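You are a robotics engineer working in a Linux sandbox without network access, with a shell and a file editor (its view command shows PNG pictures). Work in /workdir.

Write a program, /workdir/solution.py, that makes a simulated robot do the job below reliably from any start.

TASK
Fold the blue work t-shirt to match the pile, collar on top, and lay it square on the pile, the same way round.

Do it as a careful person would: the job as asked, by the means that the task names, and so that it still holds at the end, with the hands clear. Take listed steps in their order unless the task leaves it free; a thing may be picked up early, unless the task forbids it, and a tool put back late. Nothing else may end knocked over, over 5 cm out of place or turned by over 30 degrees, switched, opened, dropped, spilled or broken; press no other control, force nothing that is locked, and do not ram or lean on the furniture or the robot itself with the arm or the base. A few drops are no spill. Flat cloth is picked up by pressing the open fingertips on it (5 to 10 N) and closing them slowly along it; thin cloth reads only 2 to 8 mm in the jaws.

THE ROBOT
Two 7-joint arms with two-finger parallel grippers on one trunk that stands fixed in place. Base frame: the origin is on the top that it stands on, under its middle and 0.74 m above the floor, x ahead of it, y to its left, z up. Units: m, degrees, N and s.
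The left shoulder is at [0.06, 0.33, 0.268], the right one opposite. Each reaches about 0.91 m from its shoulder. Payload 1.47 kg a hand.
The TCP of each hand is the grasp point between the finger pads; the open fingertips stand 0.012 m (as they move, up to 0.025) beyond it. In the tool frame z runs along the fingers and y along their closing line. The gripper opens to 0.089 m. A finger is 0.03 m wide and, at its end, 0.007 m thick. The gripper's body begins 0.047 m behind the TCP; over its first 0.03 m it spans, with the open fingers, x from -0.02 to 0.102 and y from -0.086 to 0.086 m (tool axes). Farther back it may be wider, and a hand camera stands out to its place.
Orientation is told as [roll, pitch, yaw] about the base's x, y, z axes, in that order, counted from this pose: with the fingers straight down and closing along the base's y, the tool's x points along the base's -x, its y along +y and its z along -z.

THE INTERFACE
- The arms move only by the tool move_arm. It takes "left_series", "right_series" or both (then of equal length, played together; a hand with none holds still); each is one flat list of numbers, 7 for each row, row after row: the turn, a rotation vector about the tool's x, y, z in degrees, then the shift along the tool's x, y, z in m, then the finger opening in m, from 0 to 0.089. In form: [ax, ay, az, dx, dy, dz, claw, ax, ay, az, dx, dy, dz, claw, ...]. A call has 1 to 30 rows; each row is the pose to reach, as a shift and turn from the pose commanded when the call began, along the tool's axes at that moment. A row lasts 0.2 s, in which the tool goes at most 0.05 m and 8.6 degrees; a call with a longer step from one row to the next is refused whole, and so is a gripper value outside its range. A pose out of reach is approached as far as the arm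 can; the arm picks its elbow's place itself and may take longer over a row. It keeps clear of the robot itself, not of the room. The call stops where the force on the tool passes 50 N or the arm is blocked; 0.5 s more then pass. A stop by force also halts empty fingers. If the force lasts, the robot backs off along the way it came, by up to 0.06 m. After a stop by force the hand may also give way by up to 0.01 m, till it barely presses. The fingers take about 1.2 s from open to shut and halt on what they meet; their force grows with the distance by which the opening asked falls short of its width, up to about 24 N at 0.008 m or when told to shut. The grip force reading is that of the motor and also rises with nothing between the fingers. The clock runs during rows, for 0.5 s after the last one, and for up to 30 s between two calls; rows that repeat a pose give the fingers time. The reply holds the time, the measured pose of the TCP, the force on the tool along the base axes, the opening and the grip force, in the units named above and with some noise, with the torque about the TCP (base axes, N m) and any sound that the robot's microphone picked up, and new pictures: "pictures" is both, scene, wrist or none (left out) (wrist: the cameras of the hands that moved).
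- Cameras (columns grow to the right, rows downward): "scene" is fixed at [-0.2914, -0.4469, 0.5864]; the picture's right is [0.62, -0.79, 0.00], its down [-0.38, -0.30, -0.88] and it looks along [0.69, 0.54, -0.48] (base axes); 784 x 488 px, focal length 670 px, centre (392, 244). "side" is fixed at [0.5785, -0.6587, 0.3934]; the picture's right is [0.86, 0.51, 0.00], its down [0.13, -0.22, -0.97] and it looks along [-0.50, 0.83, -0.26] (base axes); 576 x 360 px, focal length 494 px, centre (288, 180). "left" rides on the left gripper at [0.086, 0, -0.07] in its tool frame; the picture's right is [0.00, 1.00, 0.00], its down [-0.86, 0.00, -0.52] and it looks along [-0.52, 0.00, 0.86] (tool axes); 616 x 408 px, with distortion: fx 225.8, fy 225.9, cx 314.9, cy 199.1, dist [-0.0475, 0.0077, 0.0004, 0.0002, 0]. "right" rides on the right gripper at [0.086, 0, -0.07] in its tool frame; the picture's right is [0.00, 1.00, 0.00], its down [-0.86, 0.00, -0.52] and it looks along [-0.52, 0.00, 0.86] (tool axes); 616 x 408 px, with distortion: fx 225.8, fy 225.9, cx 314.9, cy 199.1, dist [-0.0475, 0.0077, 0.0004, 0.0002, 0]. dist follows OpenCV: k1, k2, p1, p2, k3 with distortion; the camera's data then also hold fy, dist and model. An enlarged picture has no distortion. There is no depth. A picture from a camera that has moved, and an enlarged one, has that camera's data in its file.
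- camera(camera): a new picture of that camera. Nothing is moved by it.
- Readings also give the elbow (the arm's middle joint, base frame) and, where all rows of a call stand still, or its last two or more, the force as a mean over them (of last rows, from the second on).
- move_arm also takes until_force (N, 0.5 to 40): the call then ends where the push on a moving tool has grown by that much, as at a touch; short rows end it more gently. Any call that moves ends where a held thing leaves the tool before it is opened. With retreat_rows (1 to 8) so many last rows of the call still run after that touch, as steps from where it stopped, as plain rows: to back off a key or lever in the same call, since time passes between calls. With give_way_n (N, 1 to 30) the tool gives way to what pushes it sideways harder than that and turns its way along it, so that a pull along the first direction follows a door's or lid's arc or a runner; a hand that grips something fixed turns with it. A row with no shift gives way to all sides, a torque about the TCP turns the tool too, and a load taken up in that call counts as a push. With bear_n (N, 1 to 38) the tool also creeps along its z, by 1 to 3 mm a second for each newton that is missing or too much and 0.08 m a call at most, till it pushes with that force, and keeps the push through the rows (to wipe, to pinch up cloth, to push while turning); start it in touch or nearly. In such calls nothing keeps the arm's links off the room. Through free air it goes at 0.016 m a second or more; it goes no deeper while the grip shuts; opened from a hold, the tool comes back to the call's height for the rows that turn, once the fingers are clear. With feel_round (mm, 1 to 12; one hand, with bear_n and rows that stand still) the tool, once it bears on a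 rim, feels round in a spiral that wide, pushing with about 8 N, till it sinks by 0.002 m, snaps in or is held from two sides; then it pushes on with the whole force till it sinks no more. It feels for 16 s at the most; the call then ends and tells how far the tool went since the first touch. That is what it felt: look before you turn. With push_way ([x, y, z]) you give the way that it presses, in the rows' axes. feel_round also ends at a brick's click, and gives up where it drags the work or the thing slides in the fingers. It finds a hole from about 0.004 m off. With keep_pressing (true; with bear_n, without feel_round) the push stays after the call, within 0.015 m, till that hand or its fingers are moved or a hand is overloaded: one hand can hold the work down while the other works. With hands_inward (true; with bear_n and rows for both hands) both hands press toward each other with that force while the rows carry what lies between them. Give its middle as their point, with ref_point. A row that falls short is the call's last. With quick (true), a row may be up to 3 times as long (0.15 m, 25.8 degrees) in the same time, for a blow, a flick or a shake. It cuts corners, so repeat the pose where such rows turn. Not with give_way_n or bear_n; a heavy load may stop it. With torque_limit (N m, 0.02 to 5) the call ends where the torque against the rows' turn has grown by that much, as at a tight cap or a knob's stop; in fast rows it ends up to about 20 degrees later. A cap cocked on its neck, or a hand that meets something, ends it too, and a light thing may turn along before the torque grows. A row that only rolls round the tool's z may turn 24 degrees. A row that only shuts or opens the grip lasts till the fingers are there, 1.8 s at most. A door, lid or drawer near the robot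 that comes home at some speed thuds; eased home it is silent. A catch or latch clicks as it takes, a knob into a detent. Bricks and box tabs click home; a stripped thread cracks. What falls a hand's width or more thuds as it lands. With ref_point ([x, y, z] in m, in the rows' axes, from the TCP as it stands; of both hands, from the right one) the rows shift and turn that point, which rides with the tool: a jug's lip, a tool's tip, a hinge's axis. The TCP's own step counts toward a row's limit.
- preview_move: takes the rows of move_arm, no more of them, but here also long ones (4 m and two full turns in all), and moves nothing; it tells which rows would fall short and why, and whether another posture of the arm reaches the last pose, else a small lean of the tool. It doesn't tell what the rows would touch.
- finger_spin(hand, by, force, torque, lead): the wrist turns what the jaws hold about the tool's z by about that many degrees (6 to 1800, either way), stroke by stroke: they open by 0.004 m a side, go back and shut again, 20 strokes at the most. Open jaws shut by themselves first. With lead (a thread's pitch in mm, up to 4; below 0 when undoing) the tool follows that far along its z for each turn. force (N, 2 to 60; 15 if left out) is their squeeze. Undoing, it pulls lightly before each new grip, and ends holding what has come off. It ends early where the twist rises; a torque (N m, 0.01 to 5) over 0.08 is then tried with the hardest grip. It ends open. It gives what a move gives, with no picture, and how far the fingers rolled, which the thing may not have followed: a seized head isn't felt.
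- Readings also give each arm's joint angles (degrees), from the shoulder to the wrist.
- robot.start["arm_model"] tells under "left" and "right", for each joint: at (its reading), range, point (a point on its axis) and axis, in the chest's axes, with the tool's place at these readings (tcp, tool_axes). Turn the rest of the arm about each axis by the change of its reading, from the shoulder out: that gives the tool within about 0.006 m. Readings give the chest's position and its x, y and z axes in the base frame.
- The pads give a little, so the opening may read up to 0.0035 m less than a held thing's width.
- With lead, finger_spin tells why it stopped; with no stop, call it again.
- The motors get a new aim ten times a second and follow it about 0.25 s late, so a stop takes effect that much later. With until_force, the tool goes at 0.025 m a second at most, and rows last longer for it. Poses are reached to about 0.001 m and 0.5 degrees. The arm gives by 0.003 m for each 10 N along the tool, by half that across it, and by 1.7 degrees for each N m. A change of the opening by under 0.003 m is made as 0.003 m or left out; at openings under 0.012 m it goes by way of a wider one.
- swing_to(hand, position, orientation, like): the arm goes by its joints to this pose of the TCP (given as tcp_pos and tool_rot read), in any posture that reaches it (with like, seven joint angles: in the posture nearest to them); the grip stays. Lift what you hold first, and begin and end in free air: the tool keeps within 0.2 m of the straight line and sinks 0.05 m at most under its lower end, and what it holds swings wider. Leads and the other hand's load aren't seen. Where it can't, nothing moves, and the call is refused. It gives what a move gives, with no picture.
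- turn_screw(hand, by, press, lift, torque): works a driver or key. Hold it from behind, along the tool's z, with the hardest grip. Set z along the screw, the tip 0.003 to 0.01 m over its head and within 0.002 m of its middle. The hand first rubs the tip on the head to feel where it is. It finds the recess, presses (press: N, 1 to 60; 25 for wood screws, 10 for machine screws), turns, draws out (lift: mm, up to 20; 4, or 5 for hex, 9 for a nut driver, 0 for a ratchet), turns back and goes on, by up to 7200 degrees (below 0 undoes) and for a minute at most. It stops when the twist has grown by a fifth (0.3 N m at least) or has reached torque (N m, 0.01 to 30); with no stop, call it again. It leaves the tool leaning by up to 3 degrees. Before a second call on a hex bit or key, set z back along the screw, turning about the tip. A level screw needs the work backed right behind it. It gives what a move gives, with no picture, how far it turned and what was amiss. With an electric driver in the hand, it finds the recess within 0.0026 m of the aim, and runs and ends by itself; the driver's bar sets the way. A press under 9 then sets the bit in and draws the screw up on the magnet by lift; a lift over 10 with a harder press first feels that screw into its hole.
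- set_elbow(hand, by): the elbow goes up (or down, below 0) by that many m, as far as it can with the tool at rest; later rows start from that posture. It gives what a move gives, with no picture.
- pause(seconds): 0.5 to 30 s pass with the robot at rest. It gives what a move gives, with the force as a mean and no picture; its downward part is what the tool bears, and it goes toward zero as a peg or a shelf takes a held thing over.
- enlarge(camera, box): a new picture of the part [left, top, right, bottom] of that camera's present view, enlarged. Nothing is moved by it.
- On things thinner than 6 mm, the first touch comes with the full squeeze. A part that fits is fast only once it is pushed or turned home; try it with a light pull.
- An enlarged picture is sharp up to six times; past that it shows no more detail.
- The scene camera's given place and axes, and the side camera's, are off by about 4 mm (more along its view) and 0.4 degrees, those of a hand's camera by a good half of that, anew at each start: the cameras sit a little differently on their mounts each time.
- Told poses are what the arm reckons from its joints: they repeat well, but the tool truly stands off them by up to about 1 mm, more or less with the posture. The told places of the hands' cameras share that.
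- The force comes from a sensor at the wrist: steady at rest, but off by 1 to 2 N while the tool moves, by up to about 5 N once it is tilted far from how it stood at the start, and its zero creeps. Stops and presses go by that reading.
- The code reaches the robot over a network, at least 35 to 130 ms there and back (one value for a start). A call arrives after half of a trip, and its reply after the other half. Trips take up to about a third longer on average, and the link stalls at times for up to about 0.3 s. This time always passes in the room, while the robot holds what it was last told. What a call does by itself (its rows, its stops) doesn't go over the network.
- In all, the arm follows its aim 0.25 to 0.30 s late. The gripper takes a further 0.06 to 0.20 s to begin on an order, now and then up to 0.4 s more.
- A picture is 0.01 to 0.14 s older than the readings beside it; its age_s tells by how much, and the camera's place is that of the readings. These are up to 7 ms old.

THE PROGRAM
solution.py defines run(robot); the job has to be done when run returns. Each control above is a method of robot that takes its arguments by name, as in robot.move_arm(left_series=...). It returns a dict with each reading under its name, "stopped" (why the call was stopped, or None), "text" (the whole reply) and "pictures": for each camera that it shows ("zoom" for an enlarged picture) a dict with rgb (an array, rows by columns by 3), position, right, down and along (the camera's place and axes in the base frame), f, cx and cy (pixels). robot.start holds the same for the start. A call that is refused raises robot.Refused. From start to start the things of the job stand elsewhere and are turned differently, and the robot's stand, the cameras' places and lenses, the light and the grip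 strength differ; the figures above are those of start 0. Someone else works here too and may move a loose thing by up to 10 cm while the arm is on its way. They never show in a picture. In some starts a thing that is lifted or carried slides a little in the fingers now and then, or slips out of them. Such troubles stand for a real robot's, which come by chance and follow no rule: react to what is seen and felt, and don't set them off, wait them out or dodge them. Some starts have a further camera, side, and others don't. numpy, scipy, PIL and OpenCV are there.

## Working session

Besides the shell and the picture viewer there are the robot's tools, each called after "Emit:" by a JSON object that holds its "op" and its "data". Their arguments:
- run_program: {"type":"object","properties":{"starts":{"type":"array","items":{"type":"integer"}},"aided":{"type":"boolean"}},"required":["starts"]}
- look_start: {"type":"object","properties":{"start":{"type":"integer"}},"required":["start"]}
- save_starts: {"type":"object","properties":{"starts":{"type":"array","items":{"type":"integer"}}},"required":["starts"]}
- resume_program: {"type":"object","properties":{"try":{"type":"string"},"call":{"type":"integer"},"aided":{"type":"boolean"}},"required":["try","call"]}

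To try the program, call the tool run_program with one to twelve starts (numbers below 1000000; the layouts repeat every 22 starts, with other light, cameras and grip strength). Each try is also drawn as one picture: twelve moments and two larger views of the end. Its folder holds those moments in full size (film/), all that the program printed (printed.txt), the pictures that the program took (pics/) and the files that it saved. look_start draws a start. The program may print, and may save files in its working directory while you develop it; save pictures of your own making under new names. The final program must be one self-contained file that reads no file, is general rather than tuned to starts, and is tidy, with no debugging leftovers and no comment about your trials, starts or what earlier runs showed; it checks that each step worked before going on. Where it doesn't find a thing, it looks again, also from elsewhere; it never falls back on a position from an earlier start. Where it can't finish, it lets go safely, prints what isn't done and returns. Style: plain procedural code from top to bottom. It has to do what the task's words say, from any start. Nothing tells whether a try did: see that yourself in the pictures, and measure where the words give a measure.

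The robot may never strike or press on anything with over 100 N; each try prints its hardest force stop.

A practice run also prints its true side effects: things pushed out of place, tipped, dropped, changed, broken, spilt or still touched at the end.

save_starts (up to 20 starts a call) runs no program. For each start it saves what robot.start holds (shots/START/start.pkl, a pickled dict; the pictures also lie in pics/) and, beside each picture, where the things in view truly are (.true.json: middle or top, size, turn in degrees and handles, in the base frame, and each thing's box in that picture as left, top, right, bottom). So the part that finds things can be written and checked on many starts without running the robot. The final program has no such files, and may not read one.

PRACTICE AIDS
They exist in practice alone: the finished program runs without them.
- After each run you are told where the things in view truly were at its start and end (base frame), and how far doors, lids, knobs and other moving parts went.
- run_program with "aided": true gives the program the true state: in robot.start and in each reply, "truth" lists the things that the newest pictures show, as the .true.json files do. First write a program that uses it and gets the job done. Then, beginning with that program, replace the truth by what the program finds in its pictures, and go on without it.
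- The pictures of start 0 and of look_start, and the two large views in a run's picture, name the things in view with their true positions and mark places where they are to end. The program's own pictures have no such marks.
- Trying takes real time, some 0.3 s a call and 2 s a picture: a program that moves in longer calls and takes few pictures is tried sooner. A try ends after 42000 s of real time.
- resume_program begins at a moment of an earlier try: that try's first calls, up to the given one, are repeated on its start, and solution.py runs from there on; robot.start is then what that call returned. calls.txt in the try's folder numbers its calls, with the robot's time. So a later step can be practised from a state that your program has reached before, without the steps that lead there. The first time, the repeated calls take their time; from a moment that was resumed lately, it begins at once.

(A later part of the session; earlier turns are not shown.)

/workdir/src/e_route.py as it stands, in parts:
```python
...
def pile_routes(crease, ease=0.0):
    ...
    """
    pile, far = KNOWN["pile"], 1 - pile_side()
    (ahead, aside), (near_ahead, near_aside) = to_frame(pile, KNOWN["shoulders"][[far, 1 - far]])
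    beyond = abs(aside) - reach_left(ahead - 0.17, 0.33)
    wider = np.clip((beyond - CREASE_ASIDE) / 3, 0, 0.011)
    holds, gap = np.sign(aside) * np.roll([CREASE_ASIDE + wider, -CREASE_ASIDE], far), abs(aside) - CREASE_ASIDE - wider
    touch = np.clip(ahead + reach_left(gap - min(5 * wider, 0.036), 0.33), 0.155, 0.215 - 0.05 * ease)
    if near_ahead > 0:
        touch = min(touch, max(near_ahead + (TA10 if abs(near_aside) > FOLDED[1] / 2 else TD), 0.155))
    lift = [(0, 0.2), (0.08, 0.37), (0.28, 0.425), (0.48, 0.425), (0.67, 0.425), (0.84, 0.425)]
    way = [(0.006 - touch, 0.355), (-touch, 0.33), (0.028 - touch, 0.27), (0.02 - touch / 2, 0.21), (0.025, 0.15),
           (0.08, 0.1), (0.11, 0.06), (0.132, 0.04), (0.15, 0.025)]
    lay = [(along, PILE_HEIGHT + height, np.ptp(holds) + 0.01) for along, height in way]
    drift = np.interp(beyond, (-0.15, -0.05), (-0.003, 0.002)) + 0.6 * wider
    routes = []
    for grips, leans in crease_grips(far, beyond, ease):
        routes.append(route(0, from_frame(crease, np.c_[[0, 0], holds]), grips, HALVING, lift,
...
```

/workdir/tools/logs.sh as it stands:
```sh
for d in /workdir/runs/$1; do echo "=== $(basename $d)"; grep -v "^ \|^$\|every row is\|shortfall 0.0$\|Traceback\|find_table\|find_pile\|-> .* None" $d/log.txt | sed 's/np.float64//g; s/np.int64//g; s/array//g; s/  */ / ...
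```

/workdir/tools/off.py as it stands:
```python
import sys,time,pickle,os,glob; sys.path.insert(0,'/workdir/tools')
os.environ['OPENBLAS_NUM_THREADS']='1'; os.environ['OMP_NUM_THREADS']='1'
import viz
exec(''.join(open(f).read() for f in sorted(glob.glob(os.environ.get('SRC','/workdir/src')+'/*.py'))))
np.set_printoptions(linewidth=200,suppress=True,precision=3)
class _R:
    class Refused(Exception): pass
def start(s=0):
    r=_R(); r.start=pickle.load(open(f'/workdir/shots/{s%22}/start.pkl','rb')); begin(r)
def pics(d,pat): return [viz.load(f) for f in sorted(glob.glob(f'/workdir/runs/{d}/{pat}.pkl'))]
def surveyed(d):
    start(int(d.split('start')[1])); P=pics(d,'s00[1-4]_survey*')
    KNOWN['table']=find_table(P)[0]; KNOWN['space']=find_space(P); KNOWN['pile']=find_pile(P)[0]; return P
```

```bash
cd /workdir && sed -i 's/(TA10 if abs(near_aside) > FOLDED\[1\] \/ 2 else TD)/(0.095 if abs(near_aside) > FOLDED[1] \/ 2 else -0.09)/' src/e_route.py && diff src/e_route.py src_040/e_route.py; cat tools/build.sh; cat tools/tilts.py; bash tools/build.sh
```

```text
196c196
<     lean = np.interp(beyond, (-0.1, -0.01), (25, 45))
---
>     lean = np.interp(beyond, (-0.1, 0.025), (25, 45))
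215,216c215,216
<     beyond = abs(aside) - reach_left(ahead - 0.17, 0.33)
<     wider = np.clip((beyond - CREASE_ASIDE) / 3, 0, 0.011)
---
>     beyond = abs(aside) - reach_left(abs(ahead) + 0.16, 0.025)
>     wider = np.clip(beyond - CREASE_ASIDE, 0, 0.022)
218c218
<     touch = np.clip(ahead + reach_left(gap - min(5 * wider, 0.036), 0.33), 0.155, 0.215 - 0.05 * ease)
---
>     touch = np.clip(ahead + reach_left(gap - wider, 0.33), 0.155, 0.215 - 0.05 * ease)
220c220
<         touch = min(touch, max(near_ahead + (0.095 if abs(near_aside) > FOLDED[1] / 2 else -0.09), 0.155))
---
>         touch = min(touch, max(near_ahead + (0.095 if abs(near_aside) > FOLDED[1] / 2 else -0.12), 0.155))
225c225
<     drift = np.interp(beyond, (-0.15, -0.05), (-0.003, 0.002)) + 0.6 * wider
---
>     drift = np.interp(beyond, (-0.15, 0), (-0.005, 0.003)) + 0.6 * wider
cd /workdir; cat src/*.py > /tmp/main.py
if [ "$1" = final ]; then cp /tmp/main.py solution.py; else cat /tmp/main.py dev/log.py $@ > solution.py; fi
python3 -m pyflakes solution.py 2>/dev/null; python3 -c "import solution" && wc -l /tmp/main.py; rm -rf __pycache__
exec(open('tools/replan.py').read())
for s in sys.argv[1:]:
    p=replan(s.replace('/','_start'),'lay_on_pile')[0]; run=p['run']; near=pile_side(); tips=tips_of(run); aims=np.concatenate(list(p['aims'].values())); line=f"{int(s[4:])%22:2} {s} cost {p['cost']:.0f} clash {p['clash']:.1f}"
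    for i in (near,1-near):
        _,_,tp,T=arm_chain(i,run[:,i]); o=heading(bearing(aims[:,i,:2]-aims[:,1-i,:2])); out=np.degrees(np.arctan2(-(T[:,:2,2]*o).sum(1),-T[:,2,2]))
        line+=' | %3d dl '%out[2]+' '.join('%3d'%x for x in (out[[11,12,13,14,15,18]]-out[2]).round())+' roll '+' '.join('%3d'%x for x in np.degrees(np.arcsin(T[[13,15],2,1])))+' err %d'%(1000*np.linalg.norm(held_point(tp,T)-aims[:,i,:3],axis=1)[10:19].max())
    print(line,flush=True)
    if 'allow_for_leans' in globals():
        a=np.array(p['aims']['lay']); allow_for_leans(p); g=lambda a:np.round(1000*to_frame(KNOWN['pile'],a)).astype(int)
        print('       post %+d'%(g(p['aims']['lay'])[0,0,1]-g(a)[0,0,1]),'touch',g(a)[0,0,0],'near',g(a)[:,near,1],'far',g(a)[:,1-near,1],'dz',np.round(1000*(a[:,near,2]-a[:,1-near,2])).astype(int),realinfo(run),flush=True)
1185 /tmp/main.py
```

```bash
cd /workdir && cat src/a_head.py src/b_plan.py
```

```text
"""Fold the t-shirt like those on the pile and lay it on top of them.

The shirt is handled four times, each time with both hands:
1. It is hung from its sleeves and laid down so that the hem lies open.
2. It is hung from the hem and laid down front up, with the shoulders flat.
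3. It is hung from one side fold and laid down over the other: a strip as wide as the pile.
4. The strip is hung from its middle, which halves it, and is laid on the pile, collar first.

Places are in the base frame, in m and degrees. Pairs are in the order left hand, right hand.
"""
import itertools
import re

import cv2
import numpy as np
from scipy import ndimage, sparse
from scipy.linalg import block_diag
from scipy.spatial.transform import Rotation, Slerp

HANDS = ("left", "right")
WIDE_OPEN = 0.089
FINGERTIP = 0.0246
REACH = 0.914

SHIRT_LENGTH = 0.685
SHIRT_WIDTH = 0.48
FOLDED = np.array([0.35, 0.275])
LETTERING_BEHIND = 0.072
PILE_HEIGHT = 0.06
TABLE = np.array([1.2, 0.7])

# Maps of the workplace, as seen from above, have a value for each of these places.
CELL = 0.002
GRID = np.stack(np.meshgrid(np.arange(-0.5, 1.1, CELL), np.arange(-1.0, 1.0, CELL), indexing="ij"), -1)

# What the program knows: the robot, its last reply, its arms, the table and the pile.
KNOWN = {}
RANDOM = np.random.default_rng(0)


class Setback(Exception):
    """A step did not work. A second argument names the step to go back to."""


# ---------------------------------------------------------------- plane geometry

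def heading(angle):
    return np.stack([np.cos(np.radians(angle)), np.sin(np.radians(angle))], -1)


def bearing(vector):
    return np.degrees(np.arctan2(vector[..., 1], vector[..., 0]))


def wrapped(angle):
    return (angle + 180) % 360 - 180


def from_frame(frame, points):
    """Table places of points given as (ahead, leftward) in a frame (x, y, angle)."""
    frame, points = np.asarray(frame, float), np.asarray(points, float)
    return (frame[..., :2] + points[..., :1] * heading(frame[..., 2])
            + points[..., 1:2] * heading(frame[..., 2] + 90))


def to_frame(frame, points):
    return (np.asarray(points)[..., :2] - frame[:2]) @ heading(frame[2] + np.array([0, 90])).T


def moved(frame, point, turn=0.0):
    return np.array([*from_frame(frame, point), frame[2] + turn])


def mirrored(points):
    return np.array([(ahead, sign * aside) for ahead, aside in points for sign in (1, -1)])


def outside(frame, size, points):
    """How far points lie outside a rectangle about a frame; below zero inside it."""
    over = np.abs(to_frame(frame, points)) - size / 2
    return np.linalg.norm(np.maximum(over, 0), axis=-1) + np.minimum(over.max(-1), 0)


def looked_up(values, points):
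    """The values of a map at some points."""
    cells = (points[..., :2] - GRID[0, 0]) / CELL
    return ndimage.map_coordinates(values, np.moveaxis(cells, -1, 0), order=1, mode="nearest")


# ---------------------------------------------------------------- planning for the arms

# The robot as balls. Those of the left arm: the joint they ride on, their place from it
# with all joints at zero, and their radius. The right arm is its mirror image.
ARM_BALLS = np.array([
    [0, .005, .012, 0, .057], [1, 0, -.07, 0, .064], [1, .005, -.07, .1, .064], [1, 0, 0, .11, .053],
    [1, 0, 0, .19, .05], [2, .047, -.028, 0, .055], [3, 0, .072, -.005, .056], [3, -.071, .062, .076, .057],
    [3, -.08, 0, .08, .055], [3, -.075, 0, .15, .051], [4, 0, .01, -.13, .042], [4, 0, .053, -.07, .036],
    [4, 0, .048, 0, .047], [5, 0, -.013, 0, .047], [5, -.076, 0, -.005, .045], [5, -.076, 0, .06, .045],
    [6, 0, 0, .035, .05], [6, 0, .052, .09, .03], [6, 0, -.052, .09, .03], [6, -.05, 0, .03, .015],
    [6, -.088, 0, .075, .022], [6, .045, 0, .045, .027], [6, 0, 0, .14, .02]])
RIDES_ON, RADII = ARM_BALLS[:, 0].astype(int), ARM_BALLS[:, 4]
STAND_BALLS = np.array([[.06, y, z, .062] for y in (.33, -.33) for z in (.03, .1, .17)]
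                       + [[0, 0, .04, .055], [.05, 0, .1, .04], [-.05, 0, .1, .055]]
                       + [[.018 - .24 * z, 0, z, .027] for z in np.arange(.16, .85, .05)]
                       + [[-.18, y, .85, .05] for y in (.045, -.045)])
MARGIN = 0.018

# How firmly an aim holds a hand to its place, to level fingertips, to its twist, to its lean
# and to its distance from the other hand, and how firmly it keeps the arm off the hanging strip.
EXACT = (300, 60, 60, 60, 0, 0)
PASSING = (300, 0, 0, 30, 0, 0)
PINCHING = (500, 60, 30, 4, 0, 0)
HALVING = (500, 60, 30, 10, 0, 0)
PLUCKING = (300, 60, 1.5, 3, 0, 0)
LAYING = (200, 3, 6, 1, 500, 0)
ARCHING = (200, 3, 5, 2.2, 500, 80)
CARRYING = (50, 1, 3.5, 0.7, 500, 0)
LEAVING = (30, 1, 2, 0.7, 0, 0)


def aim(tip, facing, firmness, lean=0.0):
    """A hand's aim: its fingertips' place, the bearing of its camera side and its lean that way."""
    return np.array([*tip, facing, lean, *firmness], float)


def aimed_axes(aims):
    turns = np.stack([aims[..., 3], -aims[..., 4]], -1).reshape(-1, 2)
    axes = Rotation.from_euler("ZY", turns, degrees=True).as_matrix() * [1, -1, -1]
    return axes.reshape(aims.shape[:-1] + (3, 3))


def arm_chain(side, angles):
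    """Joint places, the links' turns, fingertip and tool axes of one arm for rows of joint angles."""
    model = KNOWN["arms"][side]
    turn, shift = np.tile(np.eye(3), (len(angles), 1, 1)), KNOWN["chest"]
    places, turns = [], []
    for axis, point, change in zip(model["axis"], model["point"], (angles - model["at"]).T):
        places.append(turn @ point + shift)
        turn = turn @ Rotation.from_rotvec(np.outer(change, axis), degrees=True).as_matrix()
        turns.append(turn)
        shift = places[-1] - turn @ point
    tool = turn @ model["tool_axes"].T
    return np.stack(places, 1), np.stack(turns, 1), turn @ model["tcp"] + shift + FINGERTIP * tool[:, :, 2], tool


def held_point(tip, tool):
    """Held cloth hangs from a place a little behind the tips of leaning fingers, toward their upper edge."""
    return tip + np.concatenate([-0.014 * tool[..., :2, 2], 0.005 * tool[..., 2:, 0] ** 2], -1)


def overlap(balls, radii, others, other_radii):
    """How deep each ball lies in the others."""
    squares = ((balls ** 2).sum(-1)[..., None] + (others ** 2).sum(-1)[..., None, :]
               - 2 * balls @ np.swapaxes(others, -1, -2))
    depths = np.maximum(radii[:, None] + other_radii - np.sqrt(np.abs(squares)), 0)
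    return np.sqrt(np.einsum("...i,...i", depths, depths))


def faults(postures, aims, caution):
    """All that is amiss with each posture of both arms: missed aims, joint limits and lack of room.

    The caution tells how many times the usual margin is kept.
    """
    wanted, margin = aimed_axes(aims), caution * MARGIN
    terms, both, tips = [], [], []
    for side in (0, 1):
        angles, firmness = postures[:, side], aims[:, side, 5:]
        places, turns, tip, tool = arm_chain(side, angles)
        tip, askew = held_point(tip, tool), tool - wanted[:, side]
        terms += [firmness[:, :1] * (tip - aims[:, side, :3]), firmness[:, 1:2] * askew[:, 2:, 1],
                  firmness[:, 2:3] * askew[:, :2, 1], firmness[:, 3:4] * askew[:, :, 2]]
        low, high = KNOWN["arms"][side]["range"].T + min(caution, 1) * np.array([[8, 8, 8, 38, 8, 8, 8], [-8] * 7])
        terms += [0.5 * (angles - np.clip(angles, low, high)), 0.004 * min(caution, 1) * angles[:, [2, 4]]]
        balls = places[:, RIDES_ON] + np.einsum("nbij,bj->nbi", turns[:, RIDES_ON], KNOWN["arms"][side]["balls"])
        off_pile = np.hypot(np.maximum(outside(KNOWN["pile"], FOLDED + 0.03, balls), 0),
                            np.maximum(balls[..., 2] - PILE_HEIGHT - 0.04 * (RIDES_ON < 4), 0))
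        terms += [100 * np.maximum(RADII + 0.8 * margin - np.minimum(balls[..., 2], off_pile), 0),
                  170 * np.maximum(RADII[4:] + margin - looked_up(KNOWN["space"], balls[:, 4:]), 0),
                  130 * overlap(balls[:, 4:], RADII[4:] + 1.4 * margin, STAND_BALLS[:, :3], STAND_BALLS[:, 3]),
                  150 * overlap(balls[:, 11:], RADII[11:] + min(margin, MARGIN), balls[:, :5], RADII[:5])]
        both.append(balls)
        tips.append(tip)
    spread = np.linalg.norm(tips[0] - tips[1], axis=1, keepdims=True)
    for side, balls in enumerate(both):
        ways, across = balls[:, 2:11] - (tips[0] + tips[1])[:, None] / 2, ((tips[0] - tips[1]) / spread)[:, None]
        ways -= across * np.clip((ways * across).sum(-1, keepdims=True), -FOLDED[1] / 2, FOLDED[1] / 2)
        ways[..., 2] = np.maximum(ways[..., 2], 0)
        terms.append(aims[:, side, 10:] * np.maximum(RADII[2:11] + 0.025 - np.linalg.norm(ways, axis=-1), 0))
    stretch = spread - np.linalg.norm(aims[:, 0, :3] - aims[:, 1, :3], axis=1, keepdims=True)
    padded = RADII + margin * np.where(RIDES_ON < 6, 0.8, 0.5)
    return np.concatenate(terms + [aims[:, :, 9:10].min(1) * stretch, 130 * overlap(both[0], padded, both[1], padded)], 1)


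def effects(side, angles):
    """How each joint of an arm shifts the fingertip and turns the tool, for rows of joint angles."""
    places, turns, tip, _ = arm_chain(side, angles)
    axes = np.einsum("nkij,kj->nki", turns, KNOWN["arms"][side]["axis"])
    return np.concatenate([np.cross(axes, tip[:, None] - places), axes], 2)


def step_weights(postures, stiffness):
    """The cost of the steps between postures, as a quadratic form.

    Rows move an arm by the least change of its joints, so a step that swings the elbow about a
    resting tool cannot be had and weighs heavily.
    """
    count = len(postures) - 1
    blocks = np.zeros((count, 2, 7, count, 2, 7))
    for side in (0, 1):
        for step, idle in enumerate(np.linalg.svd(effects(side, halved(postures)[1::2, side]))[0][:, :, 6]):
            blocks[step, side, :, step, side] = stiffness[0] * np.eye(7) + stiffness[1] * np.outer(idle, idle)
    steps = np.kron(np.diff(np.eye(count + 1), axis=0), np.eye(14))
    return steps.T @ blocks.reshape(14 * count, -1) @ steps


def halved(run):
    """A run of aims or postures with a further one in the middle of each step."""
    return np.insert(run, range(1, len(run)), (run[1:] + run[:-1]) / 2, 0)


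def solve(aims, postures, rounds=25, movable=True, stiffness=(4e-4, 0.06), caution=1):
    """Improve a run of postures toward a run of aims by damped least squares; gives cost and postures.

    Halfway between two postures only the room counts.
    """
    def cost_of(run):
        return (faults(halved(run), aims, caution) ** 2).sum() + run.ravel() @ weights @ run.ravel()

    count, damping = len(aims), 0.03
    aims = np.insert(aims, range(1, count), 0, 0)
    halving = sparse.kron(halved(np.eye(count)), sparse.eye(14), "csr")
    free = np.repeat(np.broadcast_to(movable, (count, 2)), 7)
    nudges = 0.01 * np.eye(15)[:, 1:].reshape(15, 2, 7)
    for _ in range(rounds):
        weights = step_weights(postures, stiffness)
        nudged = (halved(postures)[:, None] + nudges).reshape(-1, 2, 7)
        terms = faults(nudged, np.repeat(aims, 15, 0), caution).reshape(len(aims), 15, -1)
        slopes = (terms[:, 1:] - terms[:, :1]) / 0.01
        gradient = halving.T @ (slopes @ terms[:, 0, :, None]).ravel() + weights @ postures.ravel()
        curvature = halving.T @ block_diag(*(slopes @ slopes.transpose(0, 2, 1))) @ halving + weights
        curvature = curvature[np.ix_(free, free)]
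        cost = cost_of(postures)
        while damping < 1e3:
            better = postures.copy()
            better.ravel()[free] -= np.linalg.solve(curvature + damping * np.eye(free.sum()), gradient[free])
            if cost_of(better) < cost:
                postures, damping = better, damping / 3
                break
            damping *= 5
        else:
            break
    return cost_of(postures), postures


def first_guess(aims):
    """Postures near the aims, with each elbow straight above its arm."""
    bends = np.array(list(itertools.product(range(-100, 100, 8), range(36, 174, 8), range(-10, 170, 8))))
    samples = np.zeros((len(bends), 7))
    samples[:, [1, 3, 5]] = bends
    postures = np.zeros((len(aims), 2, 7))
    for side in (0, 1):
        places, _, tip, tool = arm_chain(side, samples)
        way = aims[:, side, :2] - places[0, 0, :2]
        misses = np.hypot(tip[:, 0] - places[0, 0, 0] - np.linalg.norm(way, axis=1)[:, None], tip[:, 2] - aims[:, side, 2:3])
        misses += np.maximum(0.15 - np.hypot(places[:, 4, 0] - places[0, 0, 0], np.maximum(places[:, 4, 2] - 0.3, 0)), 0)
        postures[:, side] = samples[np.argmin(12 * misses + np.abs(tool[:, 0, 2] - 0.15) + tool[:, 2, 2], 1)]
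        sense = KNOWN["arms"][side]["axis"][0, 2]
        postures[:, side, 0] = sense * bearing(way)
        postures[:, side, 6] = np.clip(sense * np.unwrap(wrapped(bearing(way) - aims[:, side, 3]), period=360), -165, 165)
    return postures


def tracked(aims, posture):
    """Postures for a run of aims, each found from the one before, and the first from a posture near it."""
    run = [solve(aims[[0, 0]], np.array([posture] * 2), 6)[1][0]]
    for step in zip(aims, aims[1:]):
        run.append(solve(np.array(step), np.array([run[-1]] * 2), 4, [[False], [True]])[1][1])
    return np.array(run)


def as_followed(run):
    """The postures, four to a step, that the arms take when rows lead the hands through the poses of a run."""
    marks = np.arange(len(run))
    rows = halved(halved(marks * 1.0))
    taken = np.repeat(run[:1], len(rows), 0)
    for side in (0, 1):
        _, _, tips, tools = arm_chain(side, run[:, side])
        tips, tools = halved(halved(tips)), Slerp(marks, Rotation.from_matrix(tools))(rows).as_matrix()
        angles = run[:1, side]
        for row in range(1, len(rows)):
            _, _, tip, tool = arm_chain(side, angles)
            step = np.r_[tips[row] - tip[0], Rotation.from_matrix(tools[row] @ tool[0].T).as_rotvec()]
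            effect = effects(side, angles)[0]
            angles = angles + np.degrees(effect @ np.linalg.solve(effect.T @ effect + 1e-4 * np.eye(6), step))
            taken[row, side] = angles
    return taken


def crowding(postures, caution):
    """The worst lack of room in any of some postures."""
    return (faults(postures, np.zeros((len(postures), 2, 11)), caution) ** 2).sum(1).max()
```

```bash
cd /workdir && cat src/c_move.py src/d_see.py
```

```text
# ---------------------------------------------------------------- moving

def call(control, **arguments):
    """Use a control of the robot and keep its readings."""
    reply = getattr(KNOWN["robot"], control)(**arguments)
    if "left_tcp_pos" in reply:
        KNOWN["reply"] = reply
    return reply


def readings(name):
    return np.array([KNOWN["reply"][f"{hand}_{name}"] for hand in HANDS], float)


def pose_now(side):
    """The TCP and the tool's axes as last read."""
    return (readings("tcp_pos")[side],
            Rotation.from_euler("xyz", readings("tool_rot")[side], degrees=True).as_matrix() * [-1, 1, -1])


def tips_now():
    return np.array([place + FINGERTIP * axes[:, 2] for place, axes in map(pose_now, (0, 1))])


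def tips_of(postures):
    return np.stack([arm_chain(side, postures[:, side])[2] for side in (0, 1)], 1)


def rows_through(postures, pace, turn):
    """The series that lead the hands through the poses of a run of postures, in rows of that size at most."""
    shifts, turns = [], []
    for side in (0, 1):
        place, axes = pose_now(side)
        _, _, tips, tools = arm_chain(side, postures[:, side])
        shifts.append(np.r_[[np.zeros(3)], (tips - FINGERTIP * tools[:, :, 2] - place) @ axes])
        turns.append(Rotation.from_matrix(np.r_[[np.eye(3)], axes.T @ tools]))
    sizes = [np.linalg.norm(np.diff(shift, axis=0), axis=1) / pace for shift in shifts]
    sizes += [np.degrees((each[:-1].inv() * each[1:]).magnitude()) / turn for each in turns]
    marks = np.r_[0, np.cumsum(np.max(sizes, 0) // 1 + 1)]
    rows = np.arange(1, marks[-1] + 1)
    return {f"{hand}_series": np.column_stack(
        [Slerp(marks, each)(rows).as_rotvec(degrees=True), *[np.interp(rows, marks, axis) for axis in shift.T],
         np.full(len(rows), KNOWN["jaws"])]).ravel().tolist() for hand, shift, each in zip(HANDS, shifts, turns)}


def follow(postures, pace=0.04):
    """Move the hands through a run of postures, in as few calls as will do."""
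    while len(postures):
        for count in range(len(postures), 0, -1):
            series = rows_through(postures[:count], pace, 8.2)
            if all(len(rows) <= 30 * 7 for rows in series.values()):
                break
        stopped = call("move_arm", **series)["stopped"]
        if stopped and "held thing" in stopped and KNOWN["plan"] is None:
            continue
        if stopped:
            raise Setback(f"a move was stopped: {stopped}")
        if np.linalg.norm(tips_of(postures)[count - 1] - tips_now(), axis=1).max() > 0.025:
            raise Setback("a move fell short")
        postures = postures[count:]


def shortfall(postures):
    """By how much the robot says it would miss the poses of a run of postures."""
    text = call("preview_move", **rows_through(postures, np.inf, np.inf))["text"]
    return max(map(float, re.findall(r"short by (\d+\.?\d*) m", text)), default=0.0)


def set_jaws(openings, **options):
    """Run the jaws through some openings while the hands stand still."""
    rows = [number for opening in openings for number in (0, 0, 0, 0, 0, 0, float(opening))]
    KNOWN["jaws"] = float(openings[-1])
    call("move_arm", left_series=rows, right_series=rows, **options)


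def swing(posture):
    """Swing the arms, one after the other, to a posture in free air."""
    for side in (1, 0):
        if np.abs(readings("joint angles") - posture)[side].max() < 4:
            continue
        _, _, tip, tool = arm_chain(side, posture[None, side])
        turn = Rotation.from_matrix(tool[0] * [-1, 1, -1]).as_euler("xyz", degrees=True)
        stopped = call("swing_to", hand=HANDS[side], position=(tip[0] - FINGERTIP * tool[0, :, 2]).tolist(),
                       orientation=turn.tolist(), like=posture[side].tolist())["stopped"]
        if stopped:
            raise Setback(f"a swing was stopped: {stopped}")


def rest_aims(lean=5.0, outward=0.0):
    """Aims high over the table, from where the hands' cameras overlook it."""
    return np.array([aim((0.365 + 0.003 * lean, 0.24 * sign, 0.525), outward * sign, EXACT, lean) for sign in (1, -1)])


def posture_for(aims):
    aims = np.array([aims, aims])
    return solve(aims, first_guess(aims))[1][0]


def way_up(posture, steps=8):
    """A run of postures by which rows lead from a posture to the resting places, however the hands face there."""
    aims = np.zeros((steps + 1, 2, 11))
    aims[-1] = [aim(each[:3], 0, PASSING) for each in rest_aims()]
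    straight = np.linspace(posture, posture_for(rest_aims()), steps + 1)
    straight[..., 6] = posture[:, 6]
    return solve(aims, straight, 30, np.arange(steps + 1)[:, None] > 0, (2e-3, 1.0), 2)[1]


def withdraw():
    """Take both hands, open, to their resting places, unless they are there."""
    KNOWN["jaws"] = WIDE_OPEN
    if np.linalg.norm(readings("tcp_pos") - rest_aims()[:, :3], axis=1).max() > 0.1:
        follow(way_up(readings("joint angles"))[1:])


def set_out(posture):
    """Go to a posture by way of the resting places, where elbows and wrists are swung to suit it."""
    withdraw()
    run = way_up(posture)[::-1]
    swing(run[0])
    follow(run[1:])


def hand_pictures(sides=(0, 1)):
    return [call("camera", camera=HANDS[side])["pictures"][HANDS[side]] for side in sides]


def pinch(opening):
    """Press the open fingertips on the cloth and shut them slowly along it."""
    closing = np.linspace(opening, 0, int(opening / 0.014) + 2)
    set_jaws([opening, opening, *closing], bear_n=9.0)


def check_grip(least):
    for hand, width in zip(HANDS, readings("gripper_width")):
        if width < least:
            raise Setback(f"the {hand} hand does not hold the cloth")


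# ---------------------------------------------------------------- seeing

# The shirts are bluer than the first of these tints, the table is less blue than the second.
BLUE, WOOD = 0.13, -0.07


def seen_at(picture, values, places, height):
    """Values over a hand's picture, read at places of that height; NaN out of view and behind the open jaws."""
    rays = np.concatenate([places, np.full(places.shape[:-1] + (1,), height)], -1) - picture["position"]
    depth = np.maximum(rays @ picture["along"], 1e-3)
    x, y = np.clip(rays @ picture["right"] / depth, -2.5, 2.5), np.clip(rays @ picture["down"] / depth, -1.5, 1.5)
    hidden = (y > 0.74) | ((y > 0.16) & (np.abs(x) > 0.3) & (np.abs(x) < 0.55 + 1.4 * y))
    k1, k2, p1, p2, k3 = picture.get("dist", [0] * 5)
    square = x * x + y * y
    scale = 1 + square * (k1 + square * (k2 + square * k3))
    column = picture["cx"] + picture["f"] * (x * scale + 2 * p1 * x * y + p2 * (square + 2 * x * x))
    row = picture["cy"] + picture.get("fy", picture["f"]) * (y * scale + p1 * (square + 2 * y * y) + 2 * p2 * x * y)
    read = ndimage.map_coordinates(values, [row - 0.5, column - 0.5], order=1, cval=np.nan)
    return np.where(hidden, np.nan, read)


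def blueness(picture, places, height):
    """The tint at some places, freed of the picture's colour cast by way of the wood, the warmest colour in view."""
    red, _, blue = np.moveaxis(picture["rgb"].astype(float), 2, 0)
    tint = (blue - red) / (blue + red + 20)
    cast = np.percentile(ndimage.uniform_filter(tint, 9), 4) + 0.235
    return seen_at(picture, tint - np.clip(cast, -0.1, 0.1), places, height)


def blend(pictures, layers, places):
    """One map from a map per picture, each counting most straight under its camera; zero where none sees."""
    weights = np.array([np.isfinite(layer) / (0.05 + ((places - picture["position"][:2]) ** 2).sum(-1)) ** 3
                        for picture, layer in zip(pictures, layers)])
    return (weights * np.nan_to_num(layers)).sum(0) / np.maximum(weights.sum(0), 1e-9)


def blue_map(pictures, places, height):
    return blend(pictures, [blueness(picture, places, height) for picture in pictures], places)


def depth_in(area):
    """How far each cell lies inside an area; below zero outside it."""
    return (ndimage.distance_transform_edt(area) - ndimage.distance_transform_edt(~area)) * CELL


def best_rectangle(scores, size):
    """The frame of the rectangle of that size that gathers the most of a map over the grid, and its mean."""
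    def best_at(angle):
        frame = np.array([0.3, 0.0, angle])
        cells = np.float32((from_frame(frame, patch) - GRID[0, 0]) / CELL)
        means = cv2.blur(cv2.remap(smooth, cells[..., 1], cells[..., 0], cv2.INTER_LINEAR), window,
                         borderType=cv2.BORDER_CONSTANT)
        return means.max(), *from_frame(frame, patch[means >= means.max() - 1e-4].mean(0)), angle

    step = 0.005
    smooth = cv2.GaussianBlur(np.float32(scores), (0, 0), 1.5)
    patch = np.stack(np.meshgrid(*[np.arange(-1.1, 1.1, step)] * 2, indexing="ij"), -1)
    window = tuple(int(side / step) // 2 * 2 + 1 for side in size[::-1])
    rough = max(best_at(angle) for angle in range(0, 180, 2))[3]
    mean, *frame = max(best_at(angle) for angle in rough + np.arange(-2, 2.1, 0.5))
    return np.array(frame), mean


def find_table(pictures):
    """The table is the rectangle across whose edges the warm colour of the wood falls off most."""
    slopes = []
    for picture in pictures:
        tint = blueness(picture, GRID, 0.0)
        slope = np.gradient(ndimage.gaussian_filter(np.where(tint > BLUE, np.nan, tint), 2), CELL)
        slopes.append(slope / np.hypot(np.hypot(*slope), 3.0))
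    outflow = sum(np.gradient(blend(pictures, [slope[axis] for slope in slopes], GRID), CELL, axis=axis)
                  for axis in (0, 1))
    frame, mean = best_rectangle(outflow, TABLE)
    return frame, mean * TABLE.prod() / (2 * TABLE.sum())


def find_space(pictures):
    """How far each cell lies inside the space for the arms: the table, the robot's place and where grainy floor shows."""
    table = outside(KNOWN["table"], TABLE, GRID)
    clear = table < 0.02
    for picture in pictures:
        light = np.log(picture["rgb"].sum(-1) + 30.0)
        grain = ndimage.median_filter(np.abs(ndimage.gaussian_laplace(light, 1.2))[::2, ::2], 7)
        grain = seen_at(picture, cv2.resize(grain, light.shape[::-1]), GRID, 0.0)
        clear |= grain > 1.25 * np.nanmedian(grain[table < 0])
    clear = ndimage.gaussian_filter(clear * 1.0, 0.015 / CELL) > 0.5
    own = np.all(np.abs(GRID) < (0.22, 0.48), -1)
    free = (table < 0) | own | (depth_in(clear) > 0.075)
    return ndimage.gaussian_filter(depth_in(free), 3)


def find_pile(pictures):
    """The pile is the blue rectangle with free edges; its frame points to the collar, away from the lettering."""
    tint = blue_map(pictures, GRID, PILE_HEIGHT - 0.01)
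    blue = ndimage.binary_fill_holes(tint > BLUE) * 1.0
    frame, _ = best_rectangle(blue - 0.9 * ndimage.gaussian_filter(blue, 0.03 / CELL), FOLDED)
    filled = blue[outside(frame, FOLDED, GRID) < 0].mean()
    inner = outside(frame, FOLDED, GRID) < -0.045
    printed = inner & (tint < 0.7 * np.median(tint[inner]))
    if printed.sum() < 50:
        return frame, 0.0
    if to_frame(frame, GRID[printed])[:, 0].mean() > 0:
        frame[2] = wrapped(frame[2] + 180)
    return frame, filled


def find_shirt(pictures, height):
    """The cells that the shirt covers: the largest blue patch on the table beside the pile, if there is one."""
    tint = blue_map(pictures, GRID, height)
    tint[(outside(KNOWN["table"], TABLE, GRID) > 0.04) | (outside(KNOWN["pile"], FOLDED, GRID) < 0.025)] = 0
    patches, count = ndimage.label(ndimage.binary_opening(tint > BLUE, iterations=2))
    areas = np.bincount(patches.ravel())[1:] * CELL ** 2
    if not count or areas.max() < 0.02:
        return None
    return ndimage.binary_fill_holes(patches == 1 + areas.argmax())


def farthest(cloth, angle):
    """The point of the shirt that lies farthest toward a bearing."""
    points = GRID[cloth]
    reach = points @ heading(angle)
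    return points[reach > reach.max() - CELL].mean(0)


def just_inside(cloth, ends):
    """Places a finger's width inside some ends of the shirt."""
    points = GRID[cloth]
    return np.array([points[np.linalg.norm(points - end, axis=1) < 0.048].mean(0) for end in ends])


def far_ends(cloth):
    """The two ends of the shirt, the way it is longest."""
    points = GRID[cloth]
    angle = max(range(0, 180, 3), key=lambda angle: np.ptp(points @ heading(angle)))
    return np.array([farthest(cloth, angle), farthest(cloth, angle + 180)])


def corners_toward(cloth, angle):
    """The shirt's corners toward a bearing: the one to the left of that way, then the other."""
    return np.array([farthest(cloth, angle + 32), farthest(cloth, angle - 32)])


def find_shoulder(cloth, angle, sign):
    """The frame between the tips of a collar that lies toward a bearing, as told by the left (1) or the right (-1)
    shoulder, and how far the outline of that shoulder is off its shape."""
    shape = np.array([(-0.017, 0.02), (-0.01, 0.05), (-0.001, 0.072), (-0.009, 0.085), (-0.015, 0.1), (-0.022, 0.12),
                      (-0.032, 0.145), (-0.043, 0.17)]) * [1, sign]
    middle = GRID[cloth].mean(0)
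    tries = np.mgrid[-0.05:0.02:0.001, -0.07:0.07:0.002, -20:21:2].reshape(3, -1).T
    tries[:, 0] += (farthest(cloth, angle) - middle) @ heading(angle)
    frames = np.c_[from_frame((*middle, angle), tries), angle + tries[:, 2]]
    misfits = np.sqrt((looked_up(depth_in(cloth), from_frame(frames[:, None], shape)) ** 2).mean(1))
    return frames[misfits.argmin()], misfits.min()


def creases(pictures, cloth, place):
    """How sharply light and shade change on the cloth about a place."""
    lights = [seen_at(picture, np.log(picture["rgb"].sum(-1) + 30.0), GRID, 0.008) for picture in pictures]
    sharpness = blend(pictures, [np.abs(ndimage.gaussian_laplace(light, 2.5)) for light in lights], GRID)
    return np.percentile(sharpness[(depth_in(cloth) > 0.016) & (np.linalg.norm(GRID - place, axis=-1) < 0.045)], 95)


def edge_along(cloth, start, angle):
    """Where the shirt ends, going from a place on it toward a bearing."""
    ray = start + np.arange(0, 0.5, 0.001)[:, None] * heading(angle)
    return ray[np.argmax(looked_up(cloth * 1.0, ray) < 0.5)]


def find_print(pictures, area, height):
    """The frame of the chest print within an area: the middle of its lettering, pointing to the yellow emblem."""
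    tint = blue_map(pictures, GRID[area], height)
    places, pale = GRID[area][tint < 0.72 * np.median(tint)], tint[tint < 0.72 * np.median(tint)]
    if len(places) < 200 or pale.min() > -0.05:
        return None
    emblem = np.median(places[pale < pale.min() / 2], 0)
    letters = places[np.linalg.norm(places - emblem, axis=1) > 0.045]
    counts = [(np.sum(np.abs((letters - emblem) @ heading(angle) + 0.058) < 0.014), angle) for angle in range(360)]
    letters = letters[np.abs((letters - emblem) @ heading(max(counts)[1]) + 0.058) < 0.02]
    if len(letters) < 100:
        return None
    across = np.linalg.svd(letters - letters.mean(0), full_matrices=False)[2][1]
    frame = np.array([*letters.mean(0), bearing(across * np.sign(across @ (emblem - letters.mean(0))))])
    frame[:2] = from_frame(frame, (0, np.percentile(to_frame(frame, letters)[:, 1], [2, 98]).mean()))
    return frame
```

```bash
cd /workdir && (python3 tools/tilts.py 040/198 040/204 040/181 > /tmp/t1.txt 2>&1 & python3 tools/tilts.py 040/183 040/215 040/170 > /tmp/t2.txt 2>&1; wait); cat /tmp/t1.txt /tmp/t2.txt | cut -c1-330
```

```text
 0 040/198 cost 43 clash 0.0 |  12 dl   5   4  -2  -5  -9  -9 roll -20   0 err 1 |  44 dl  10   4  -1   1   4  11 roll   0   0 err 1
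       post +5 touch 215 near [70 70 70 70 70 69 65 55] far [-66 -66 -66 -66 -66 -67 -71 -81] dz [-12 -12 -12 -12 -12 -12 -12 -12] dq 10 hard 0.0 0.023 0.169 body 0.018 arms 0.016
 6 040/204 cost 53 clash 0.0 |   9 dl  10   8   2  -2  -6  -6 roll -21   0 err 2 |  46 dl   1  -4  -6  -3   1  11 roll   2   0 err 3
       post +10 touch 215 near [70 70 70 70 70 69 69 58] far [-66 -66 -66 -66 -66 -67 -67 -78] dz [-12 -12 -12 -12 -12 -12 -12 -12] dq 6 hard 0.0 0.028 0.171 body 0.017 arms 0.013
 5 040/181 cost 44 clash 0.0 |   8 dl -35 -28 -32 -12  -9  -9 roll  -7   0 err 0 |  45 dl  27  23  11   3   1   1 roll   0   1 err 0
       post -12 touch 170 near [32 56 77 77 77 74 72 71] far [-115  -91  -70  -70  -70  -73  -75  -76] dz [ 18  18  10   2  -4  -9 -12 -12] dq 6 hard 0.0 0.108 0.060 body 0.027 arms 0.017
 7 040/183 cost 48 clash 0.0 |  10 dl -13 -12  -6   4   6   7 roll   2  15 err 0 |  44 dl  28  24   7  -4  -6   3 roll   0 -13 err 1
       post -3 touch 200 near [45 65 73 73 73 71 70 70] far [-95 -76 -68 -68 -68 -69 -70 -71] dz [  6   6   2  -3  -7 -10 -12 -12] dq 3 hard 0.0 0.037 0.299 body 0.023 arms 0.016
17 040/215 cost 33 clash 0.0 |  10 dl -14 -15 -12  -3   2  10 roll  -1 -14 err 0 |  44 dl  28  24   9  -4 -10  -9 roll   0  -3 err 1
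       post -6 touch 203 near [32 55 75 75 75 73 72 71] far [-113  -90  -69  -69  -69  -72  -73  -74] dz [ 17  17   9   2  -5 -10 -12 -12] dq 4 hard 0.0 0.036 0.291 body 0.029 arms 0.020
16 040/170 cost 21 clash 0.0 |  10 dl -10 -11 -11 -10 -10 -10 roll  -1   0 err 0 |  45 dl   3  -1  -3  -2  -1  -1 roll   0   0 err 0
       post +1 touch 215 near [70 70 70 70 70 69 69 69] far [-66 -66 -66 -66 -66 -67 -67 -67] dz [-11 -11 -11 -11 -11 -11 -11 -11] dq 8 hard 0.0 0.089 0.126 body 0.032 arms 0.015
```

Emit:
{"op": "run_program", "data": {"starts": [242,248,247,249,237,230,245,246,250,233,234,240], "aided": true}}

```text
start 242: the program ran to its end; ended at 362 s after 128 calls; force stops 0; side effects: none; picture: runs/041_start242/film.png
truly, at the start (base frame, m): blue work t-shirt middle [0.246, -0.046, 0.019], its own corners (two of the hem, then the upper outer ends) [[0.33, -0.265, 0.002], [0.164, 0.165, 0.001], [0.09, 0.211, 0.021], [0.361, -0.33, 0.013]], the middle of its top edge [0.156, -0.067, 0.015], 30% lying open
truly, at the end (base frame, m): blue work t-shirt middle [0.196, -0.582, 0.073], its own corners (two of the hem, then the upper outer ends) [[0.041, -0.648, 0.068], [0.055, -0.511, 0.064], [0.085, -0.569, 0.078], [0.102, -0.618, 0.071]], the middle of its top edge [0.021, -0.576, 0.061], 28% lying open

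start 248: the program ran to its end; ended at 342 s after 122 calls; force stops 0; side effects: none; picture: runs/041_start248/film.png
truly, at the start (base frame, m): blue work t-shirt middle [0.207, -0.007, 0.019], its own corners (two of the hem, then the upper outer ends) [[0.198, -0.244, 0.002], [0.221, 0.219, 0.001], [0.162, 0.295, 0.017], [0.202, -0.311, 0.015]], the middle of its top edge [0.122, 0.013, 0.03], 30% lying open
truly, at the end (base frame, m): blue work t-shirt middle [0.2, -0.581, 0.072], its own corners (two of the hem, then the upper outer ends) [[0.043, -0.665, 0.06], [0.083, -0.526, 0.072], [0.102, -0.561, 0.073], [0.124, -0.564, 0.09]], the middle of its top edge [0.02, -0.576, 0.061], 29% lying open

start 247: the program ran to its end; ended at 322 s after 123 calls; force stops 0; side effects: none; picture: runs/041_start247/film.png
truly, at the start (base frame, m): blue work t-shirt middle [0.28, 0.023, 0.019], its own corners (two of the hem, then the upper outer ends) [[0.471, -0.121, 0.002], [0.089, 0.144, 0.002], [0.005, 0.136, 0.01], [0.536, -0.15, 0.01]], the middle of its top edge [0.206, -0.06, 0.002], 31% lying open
truly, at the end (base frame, m): blue work t-shirt middle [0.556, -0.448, 0.074], its own corners (two of the hem, then the upper outer ends) [[0.51, -0.568, 0.074], [0.38, -0.516, 0.06], [0.509, -0.529, 0.092], [0.514, -0.528, 0.077]], the middle of its top edge [0.444, -0.576, 0.06], 28% lying open

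start 249: the program ran to its end; ended at 339 s after 125 calls; force stops 0; side effects: none; picture: runs/041_start249/film.png
truly, at the start (base frame, m): blue work t-shirt middle [0.222, 0.047, 0.019], its own corners (two of the hem, then the upper outer ends) [[0.221, 0.281, 0.002], [0.236, -0.182, 0.002], [0.296, -0.239, 0.013], [0.207, 0.347, 0.017]], the middle of its top edge [0.305, 0.033, 0.038], 30% lying open
truly, at the end (base frame, m): blue work t-shirt middle [0.212, 0.577, 0.076], its own corners (two of the hem, then the upper outer ends) [[0.329, 0.68, 0.073], [0.339, 0.521, 0.067], [0.296, 0.554, 0.079], [0.305, 0.588, 0.087]], the middle of its top edge [0.392, 0.568, 0.061], 27% lying open

start 237: the program ran to its end; ended at 337 s after 126 calls; force stops 0; side effects: none; picture: runs/041_start237/film.png
truly, at the start (base frame, m): blue work t-shirt middle [0.206, 0.053, 0.02], its own corners (two of the hem, then the upper outer ends) [[0.295, 0.269, 0.002], [0.121, -0.157, 0.001], [0.153, -0.241, 0.017], [0.324, 0.341, 0.012]], the middle of its top edge [0.229, 0.014, 0.047], 29% lying open; folded work t-shirt middle [0.251, 0.57, 0.049], turned -85.0 degrees; folded work t-shirt middle [0.26, 0.572, 0.029], turned -84.0 degrees; folded work t-shirt middle [0.265, 0.576, 0.009], turned -87.0 degrees
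truly, at the end (base frame, m): blue work t-shirt middle [0.238, 0.566, 0.075], its own corners (two of the hem, then the upper outer ends) [[0.365, 0.66, 0.062], [0.393, 0.502, 0.063], [0.337, 0.547, 0.08], [0.312, 0.565, 0.067]], the middle of its top edge [0.417, 0.568, 0.061], 27% lying open

start 230: the program ran to its end; ended at 350 s after 125 calls; force stops 0; side effects: none; picture: runs/041_start230/film.png
truly, at the start (base frame, m): blue work t-shirt middle [0.273, -0.003, 0.02], its own corners (two of the hem, then the upper outer ends) [[0.187, -0.225, 0.002], [0.351, 0.211, 0.002], [0.321, 0.3, 0.016], [0.175, -0.293, 0.017]], the middle of its top edge [0.24, 0.03, 0.058], 28% lying open
truly, at the end (base frame, m): blue work t-shirt middle [0.157, -0.57, 0.074], its own corners (two of the hem, then the upper outer ends) [[-0.003, -0.655, 0.066], [0.032, -0.506, 0.07], [0.071, -0.544, 0.073], [0.087, -0.568, 0.086]], the middle of its top edge [-0.01, -0.572, 0.063], 27% lying open
Not done: the shirt does not lie square on the pile; it hangs over by 0.001 m, and its print is 0.083 m and 60 degrees off.

start 245: the program ran to its end; ended at 319 s after 118 calls; force stops 0; side effects: none; picture: runs/041_start245/film.png
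truly, at the start (base frame, m): blue work t-shirt middle [0.293, 0.327, 0.019], its own corners (two of the hem, then the upper outer ends) [[0.279, 0.09, 0.002], [0.301, 0.55, 0.002], [0.243, 0.627, 0.018], [0.28, 0.023, 0.012]], the middle of its top edge [0.209, 0.361, 0.034], 30% lying open; folded work t-shirt middle [0.362, -0.247, 0.049], turned 95.0 degrees; folded work t-shirt middle [0.353, -0.249, 0.029], turned 96.0 degrees; folded work t-shirt middle [0.347, -0.253, 0.009], turned 93.0 degrees
truly, at the end (base frame, m): blue work t-shirt middle [0.376, -0.245, 0.072], its own corners (two of the hem, then the upper outer ends) [[0.228, -0.329, 0.062], [0.214, -0.188, 0.066], [0.3, -0.279, 0.079], [0.297, -0.302, 0.068]], the middle of its top edge [0.199, -0.245, 0.061], 28% lying open

start 246: the program ran to its end; ended at 339 s after 118 calls; force stops 0; side effects: none; picture: runs/041_start246/film.png
truly, at the start (base frame, m): blue work t-shirt middle [0.273, 0.305, 0.019], its own corners (two of the hem, then the upper outer ends) [[0.363, 0.087, 0.002], [0.182, 0.511, 0.002], [0.101, 0.564, 0.023], [0.399, 0.024, 0.018]], the middle of its top edge [0.236, 0.299, 0.039], 29% lying open; folded work t-shirt middle [0.37, -0.26, 0.049], turned 88.0 degrees; folded work t-shirt middle [0.36, -0.254, 0.029], turned 90.0 degrees; folded work t-shirt middle [0.354, -0.257, 0.009], turned 87.0 degrees
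truly, at the end (base frame, m): blue work t-shirt middle [0.384, -0.249, 0.074], its own corners (two of the hem, then the upper outer ends) [[0.227, -0.348, 0.064], [0.252, -0.153, 0.069], [0.304, -0.223, 0.065], [0.331, -0.188, 0.082]], the middle of its top edge [0.206, -0.252, 0.061], 28% lying open

start 250: the program ran to its end; ended at 318 s after 120 calls; force stops 0; side effects: none; picture: runs/041_start250/film.png
truly, at the start (base frame, m): blue work t-shirt middle [0.283, 0.324, 0.018], its own corners (two of the hem, then the upper outer ends) [[0.195, 0.105, 0.002], [0.36, 0.537, 0.002], [0.333, 0.622, 0.02], [0.182, 0.035, 0.015]], the middle of its top edge [0.196, 0.368, 0.018], 31% lying open; folded work t-shirt middle [0.351, -0.26, 0.049], turned 98.0 degrees
truly, at the end (base frame, m): blue work t-shirt middle [0.359, -0.255, 0.074], its own corners (two of the hem, then the upper outer ends) [[0.239, -0.318, 0.066], [0.213, -0.19, 0.067], [0.266, -0.284, 0.088], [0.286, -0.3, 0.074]], the middle of its top edge [0.175, -0.286, 0.061], 28% lying open

start 233: the program ran to its end; ended at 327 s after 118 calls; force stops 0; side effects: none; picture: runs/041_start233/film.png
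truly, at the start (base frame, m): blue work t-shirt middle [0.313, 0.324, 0.018], its own corners (two of the hem, then the upper outer ends) [[0.339, 0.09, 0.002], [0.289, 0.549, 0.002], [0.209, 0.615, 0.016], [0.354, 0.012, 0.017]], the middle of its top edge [0.225, 0.324, 0.028], 31% lying open; folded work t-shirt middle [0.366, -0.266, 0.049], turned 85.0 degrees; folded work t-shirt middle [0.356, -0.255, 0.029], turned 86.0 degrees
truly, at the end (base frame, m): blue work t-shirt middle [0.38, -0.26, 0.074], its own corners (two of the hem, then the upper outer ends) [[0.233, -0.316, 0.066], [0.26, -0.187, 0.068], [0.294, -0.246, 0.064], [0.297, -0.242, 0.084]], the middle of its top edge [0.199, -0.246, 0.061], 29% lying open

start 234: the program ran to its end; ended at 323 s after 118 calls; force stops 0; side effects: none; picture: runs/041_start234/film.png
truly, at the start (base frame, m): blue work t-shirt middle [0.303, 0.267, 0.019], its own corners (two of the hem, then the upper outer ends) [[0.358, 0.037, 0.002], [0.239, 0.482, 0.002], [0.175, 0.544, 0.02], [0.387, -0.026, 0.011]], the middle of its top edge [0.208, 0.256, 0.018], 29% lying open; folded work t-shirt middle [0.367, -0.236, 0.049], turned 88.0 degrees; folded work t-shirt middle [0.356, -0.23, 0.029], turned 89.0 degrees; folded work t-shirt middle [0.351, -0.233, 0.009], turned 87.0 degrees
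truly, at the end (base frame, m): blue work t-shirt middle [0.379, -0.233, 0.074], its own corners (two of the hem, then the upper outer ends) [[0.228, -0.32, 0.065], [0.259, -0.186, 0.066], [0.286, -0.198, 0.071], [0.291, -0.184, 0.082]], the middle of its top edge [0.187, -0.235, 0.061], 27% lying open

start 240: the program ran to its end; ended at 325 s after 118 calls; force stops 0; side effects: none; picture: runs/041_start240/film.png
truly, at the start (base frame, m): blue work t-shirt middle [0.35, 0.254, 0.019], its own corners (two of the hem, then the upper outer ends) [[0.436, 0.036, 0.002], [0.262, 0.463, 0.002], [0.183, 0.512, 0.012], [0.463, -0.031, 0.015]], the middle of its top edge [0.255, 0.235, 0.01], 30% lying open; folded work t-shirt middle [0.355, -0.235, 0.049], turned 99.0 degrees; folded work t-shirt middle [0.346, -0.234, 0.029], turned 100.0 degrees; folded work t-shirt middle [0.341, -0.244, 0.009], turned 98.0 degrees
truly, at the end (base frame, m): blue work t-shirt middle [0.374, -0.231, 0.074], its own corners (two of the hem, then the upper outer ends) [[0.229, -0.336, 0.064], [0.222, -0.216, 0.063], [0.281, -0.229, 0.08], [0.308, -0.176, 0.085]], the middle of its top edge [0.204, -0.268, 0.061], 27% lying open
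```

```bash
cd /workdir; cp -r src src_041; bash tools/logs.sh '041*' xxxx | grep -E '!!.*short|PRINT|STOP' | cut -c1-200; python3 tools/packs.py '041*' 440 1 1; python3 tools/edges.py '041*' 2>&1 | cut -c1-220
```

```text
[125 350] PRINT Not done: the shirt does not lie square on the pile; it hangs over by .001 m, and its print is .083 m and 60 degrees off.
[94 291] !! preview_move right hand would fall short row 9 (row 9: the arm would meet the robot's body; short by .021 m and 12.0 degrees; another posture of the arm reaches the last pose)
A0  041/242 sh  135 -163 mid  133 -156 back  130 -151 len  185 -186 w [6.7 6.7] out [11 43] [16 72] [ 9 45] [ 3 57] N [166  -4] C [-9 -6] y [136, -150, 122, -141] top 0.099
A10 041/230 sh  137 -139 mid  135 -141 back  135 -146 len  176 -183 w [7.5 5.6] out [ 9 47] [16 57] [11 43] [ 3 46] N [153   4] C [-14   3] y [140, -97, 130, -141] top 0.103
A6  041/248 sh  170 -141 mid  158 -142 back  135 -144 len  196 -183 w [6.5 6.5] out [11 45] [20 55] [ 8 43] [ 2 58] N [170  17] C [-10   2] y [169, -134, 118, -137] top 0.099
B5  041/247 sh  134 -156 mid  141 -153 back  152 -138 len  180 -183 w [7.7 6.4] out [10 45] [-1 79] [ 2 56] [ 0 43] N [154  -8] C [-16   1] y [105, -153, 148, -131] top 0.106
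C17 041/237 sh  135 -150 mid  133 -147 back  134 -137 len  186 -180 w [6.7 8.8] out [10 44] [-1 80] [ 0 54] [19 36] N [164 -17] C [-14  -6] y [124, -144, 125, -123] top 0.11
C7  041/249 sh  139 -148 mid  135 -147 back  131 -148 len  185 -181 w [6.7 7.2] out [10 45] [-1 80] [ 3 50] [16 44] N [168 -17] C [-12  -4] y [136, -144, 129, -131] top 0.103
D13 041/233 sh  135 -159 mid  139 -155 back  138 -146 len  187 -183 w [7.2 7.2] out [21 -2] [15  9] [14 -2] [13  0] N [168  -3] C [-14  -6] y [108, -157, 136, -138] top 0.102
D14 041/234 sh  144 -138 mid  140 -138 back  132 -138 len  195 -179 w [7.3 8.4] out [18 -1] [20  7] [17 -6] [22 -3] N [180   9] C [-12   0] y [134, -129, 129, -128] top 0.108
D20 041/240 sh  151 -135 mid  145 -136 back  134 -137 len  176 -186 w [6.8 6.8] out [20 -5] [15 14] [18 -4] [17 -3] N [158   5] C [-16  -5] y [137, -121, 121, -136] top 0.104
D3  041/245 sh  142 -150 mid  142 -151 back  140 -145 len  179 -180 w [7.5 7.5] out [20 -3] [15 11] [18 -6] [14 -3] N [160 -13] C [-17   1] y [134, -140, 134, -137] top 0.101
D4  041/246 sh  135 -151 mid  135 -148 back  134 -147 len  187 -182 w [6.8 6.8] out [20 -1] [14 10] [13 -2] [19 -2] N [165   1] C [-13  -7] y [132, -134, 130, -129] top 0.102
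D8  041/250 sh  133 -154 mid  134 -153 back  135 -143 len  195 -178 w [6.8 7.5] out [20 -2] [15 15] [15 -3] [19 -4] N [174   7] C [-12  -1] y [118, -149, 128, -126] top 0.105
```

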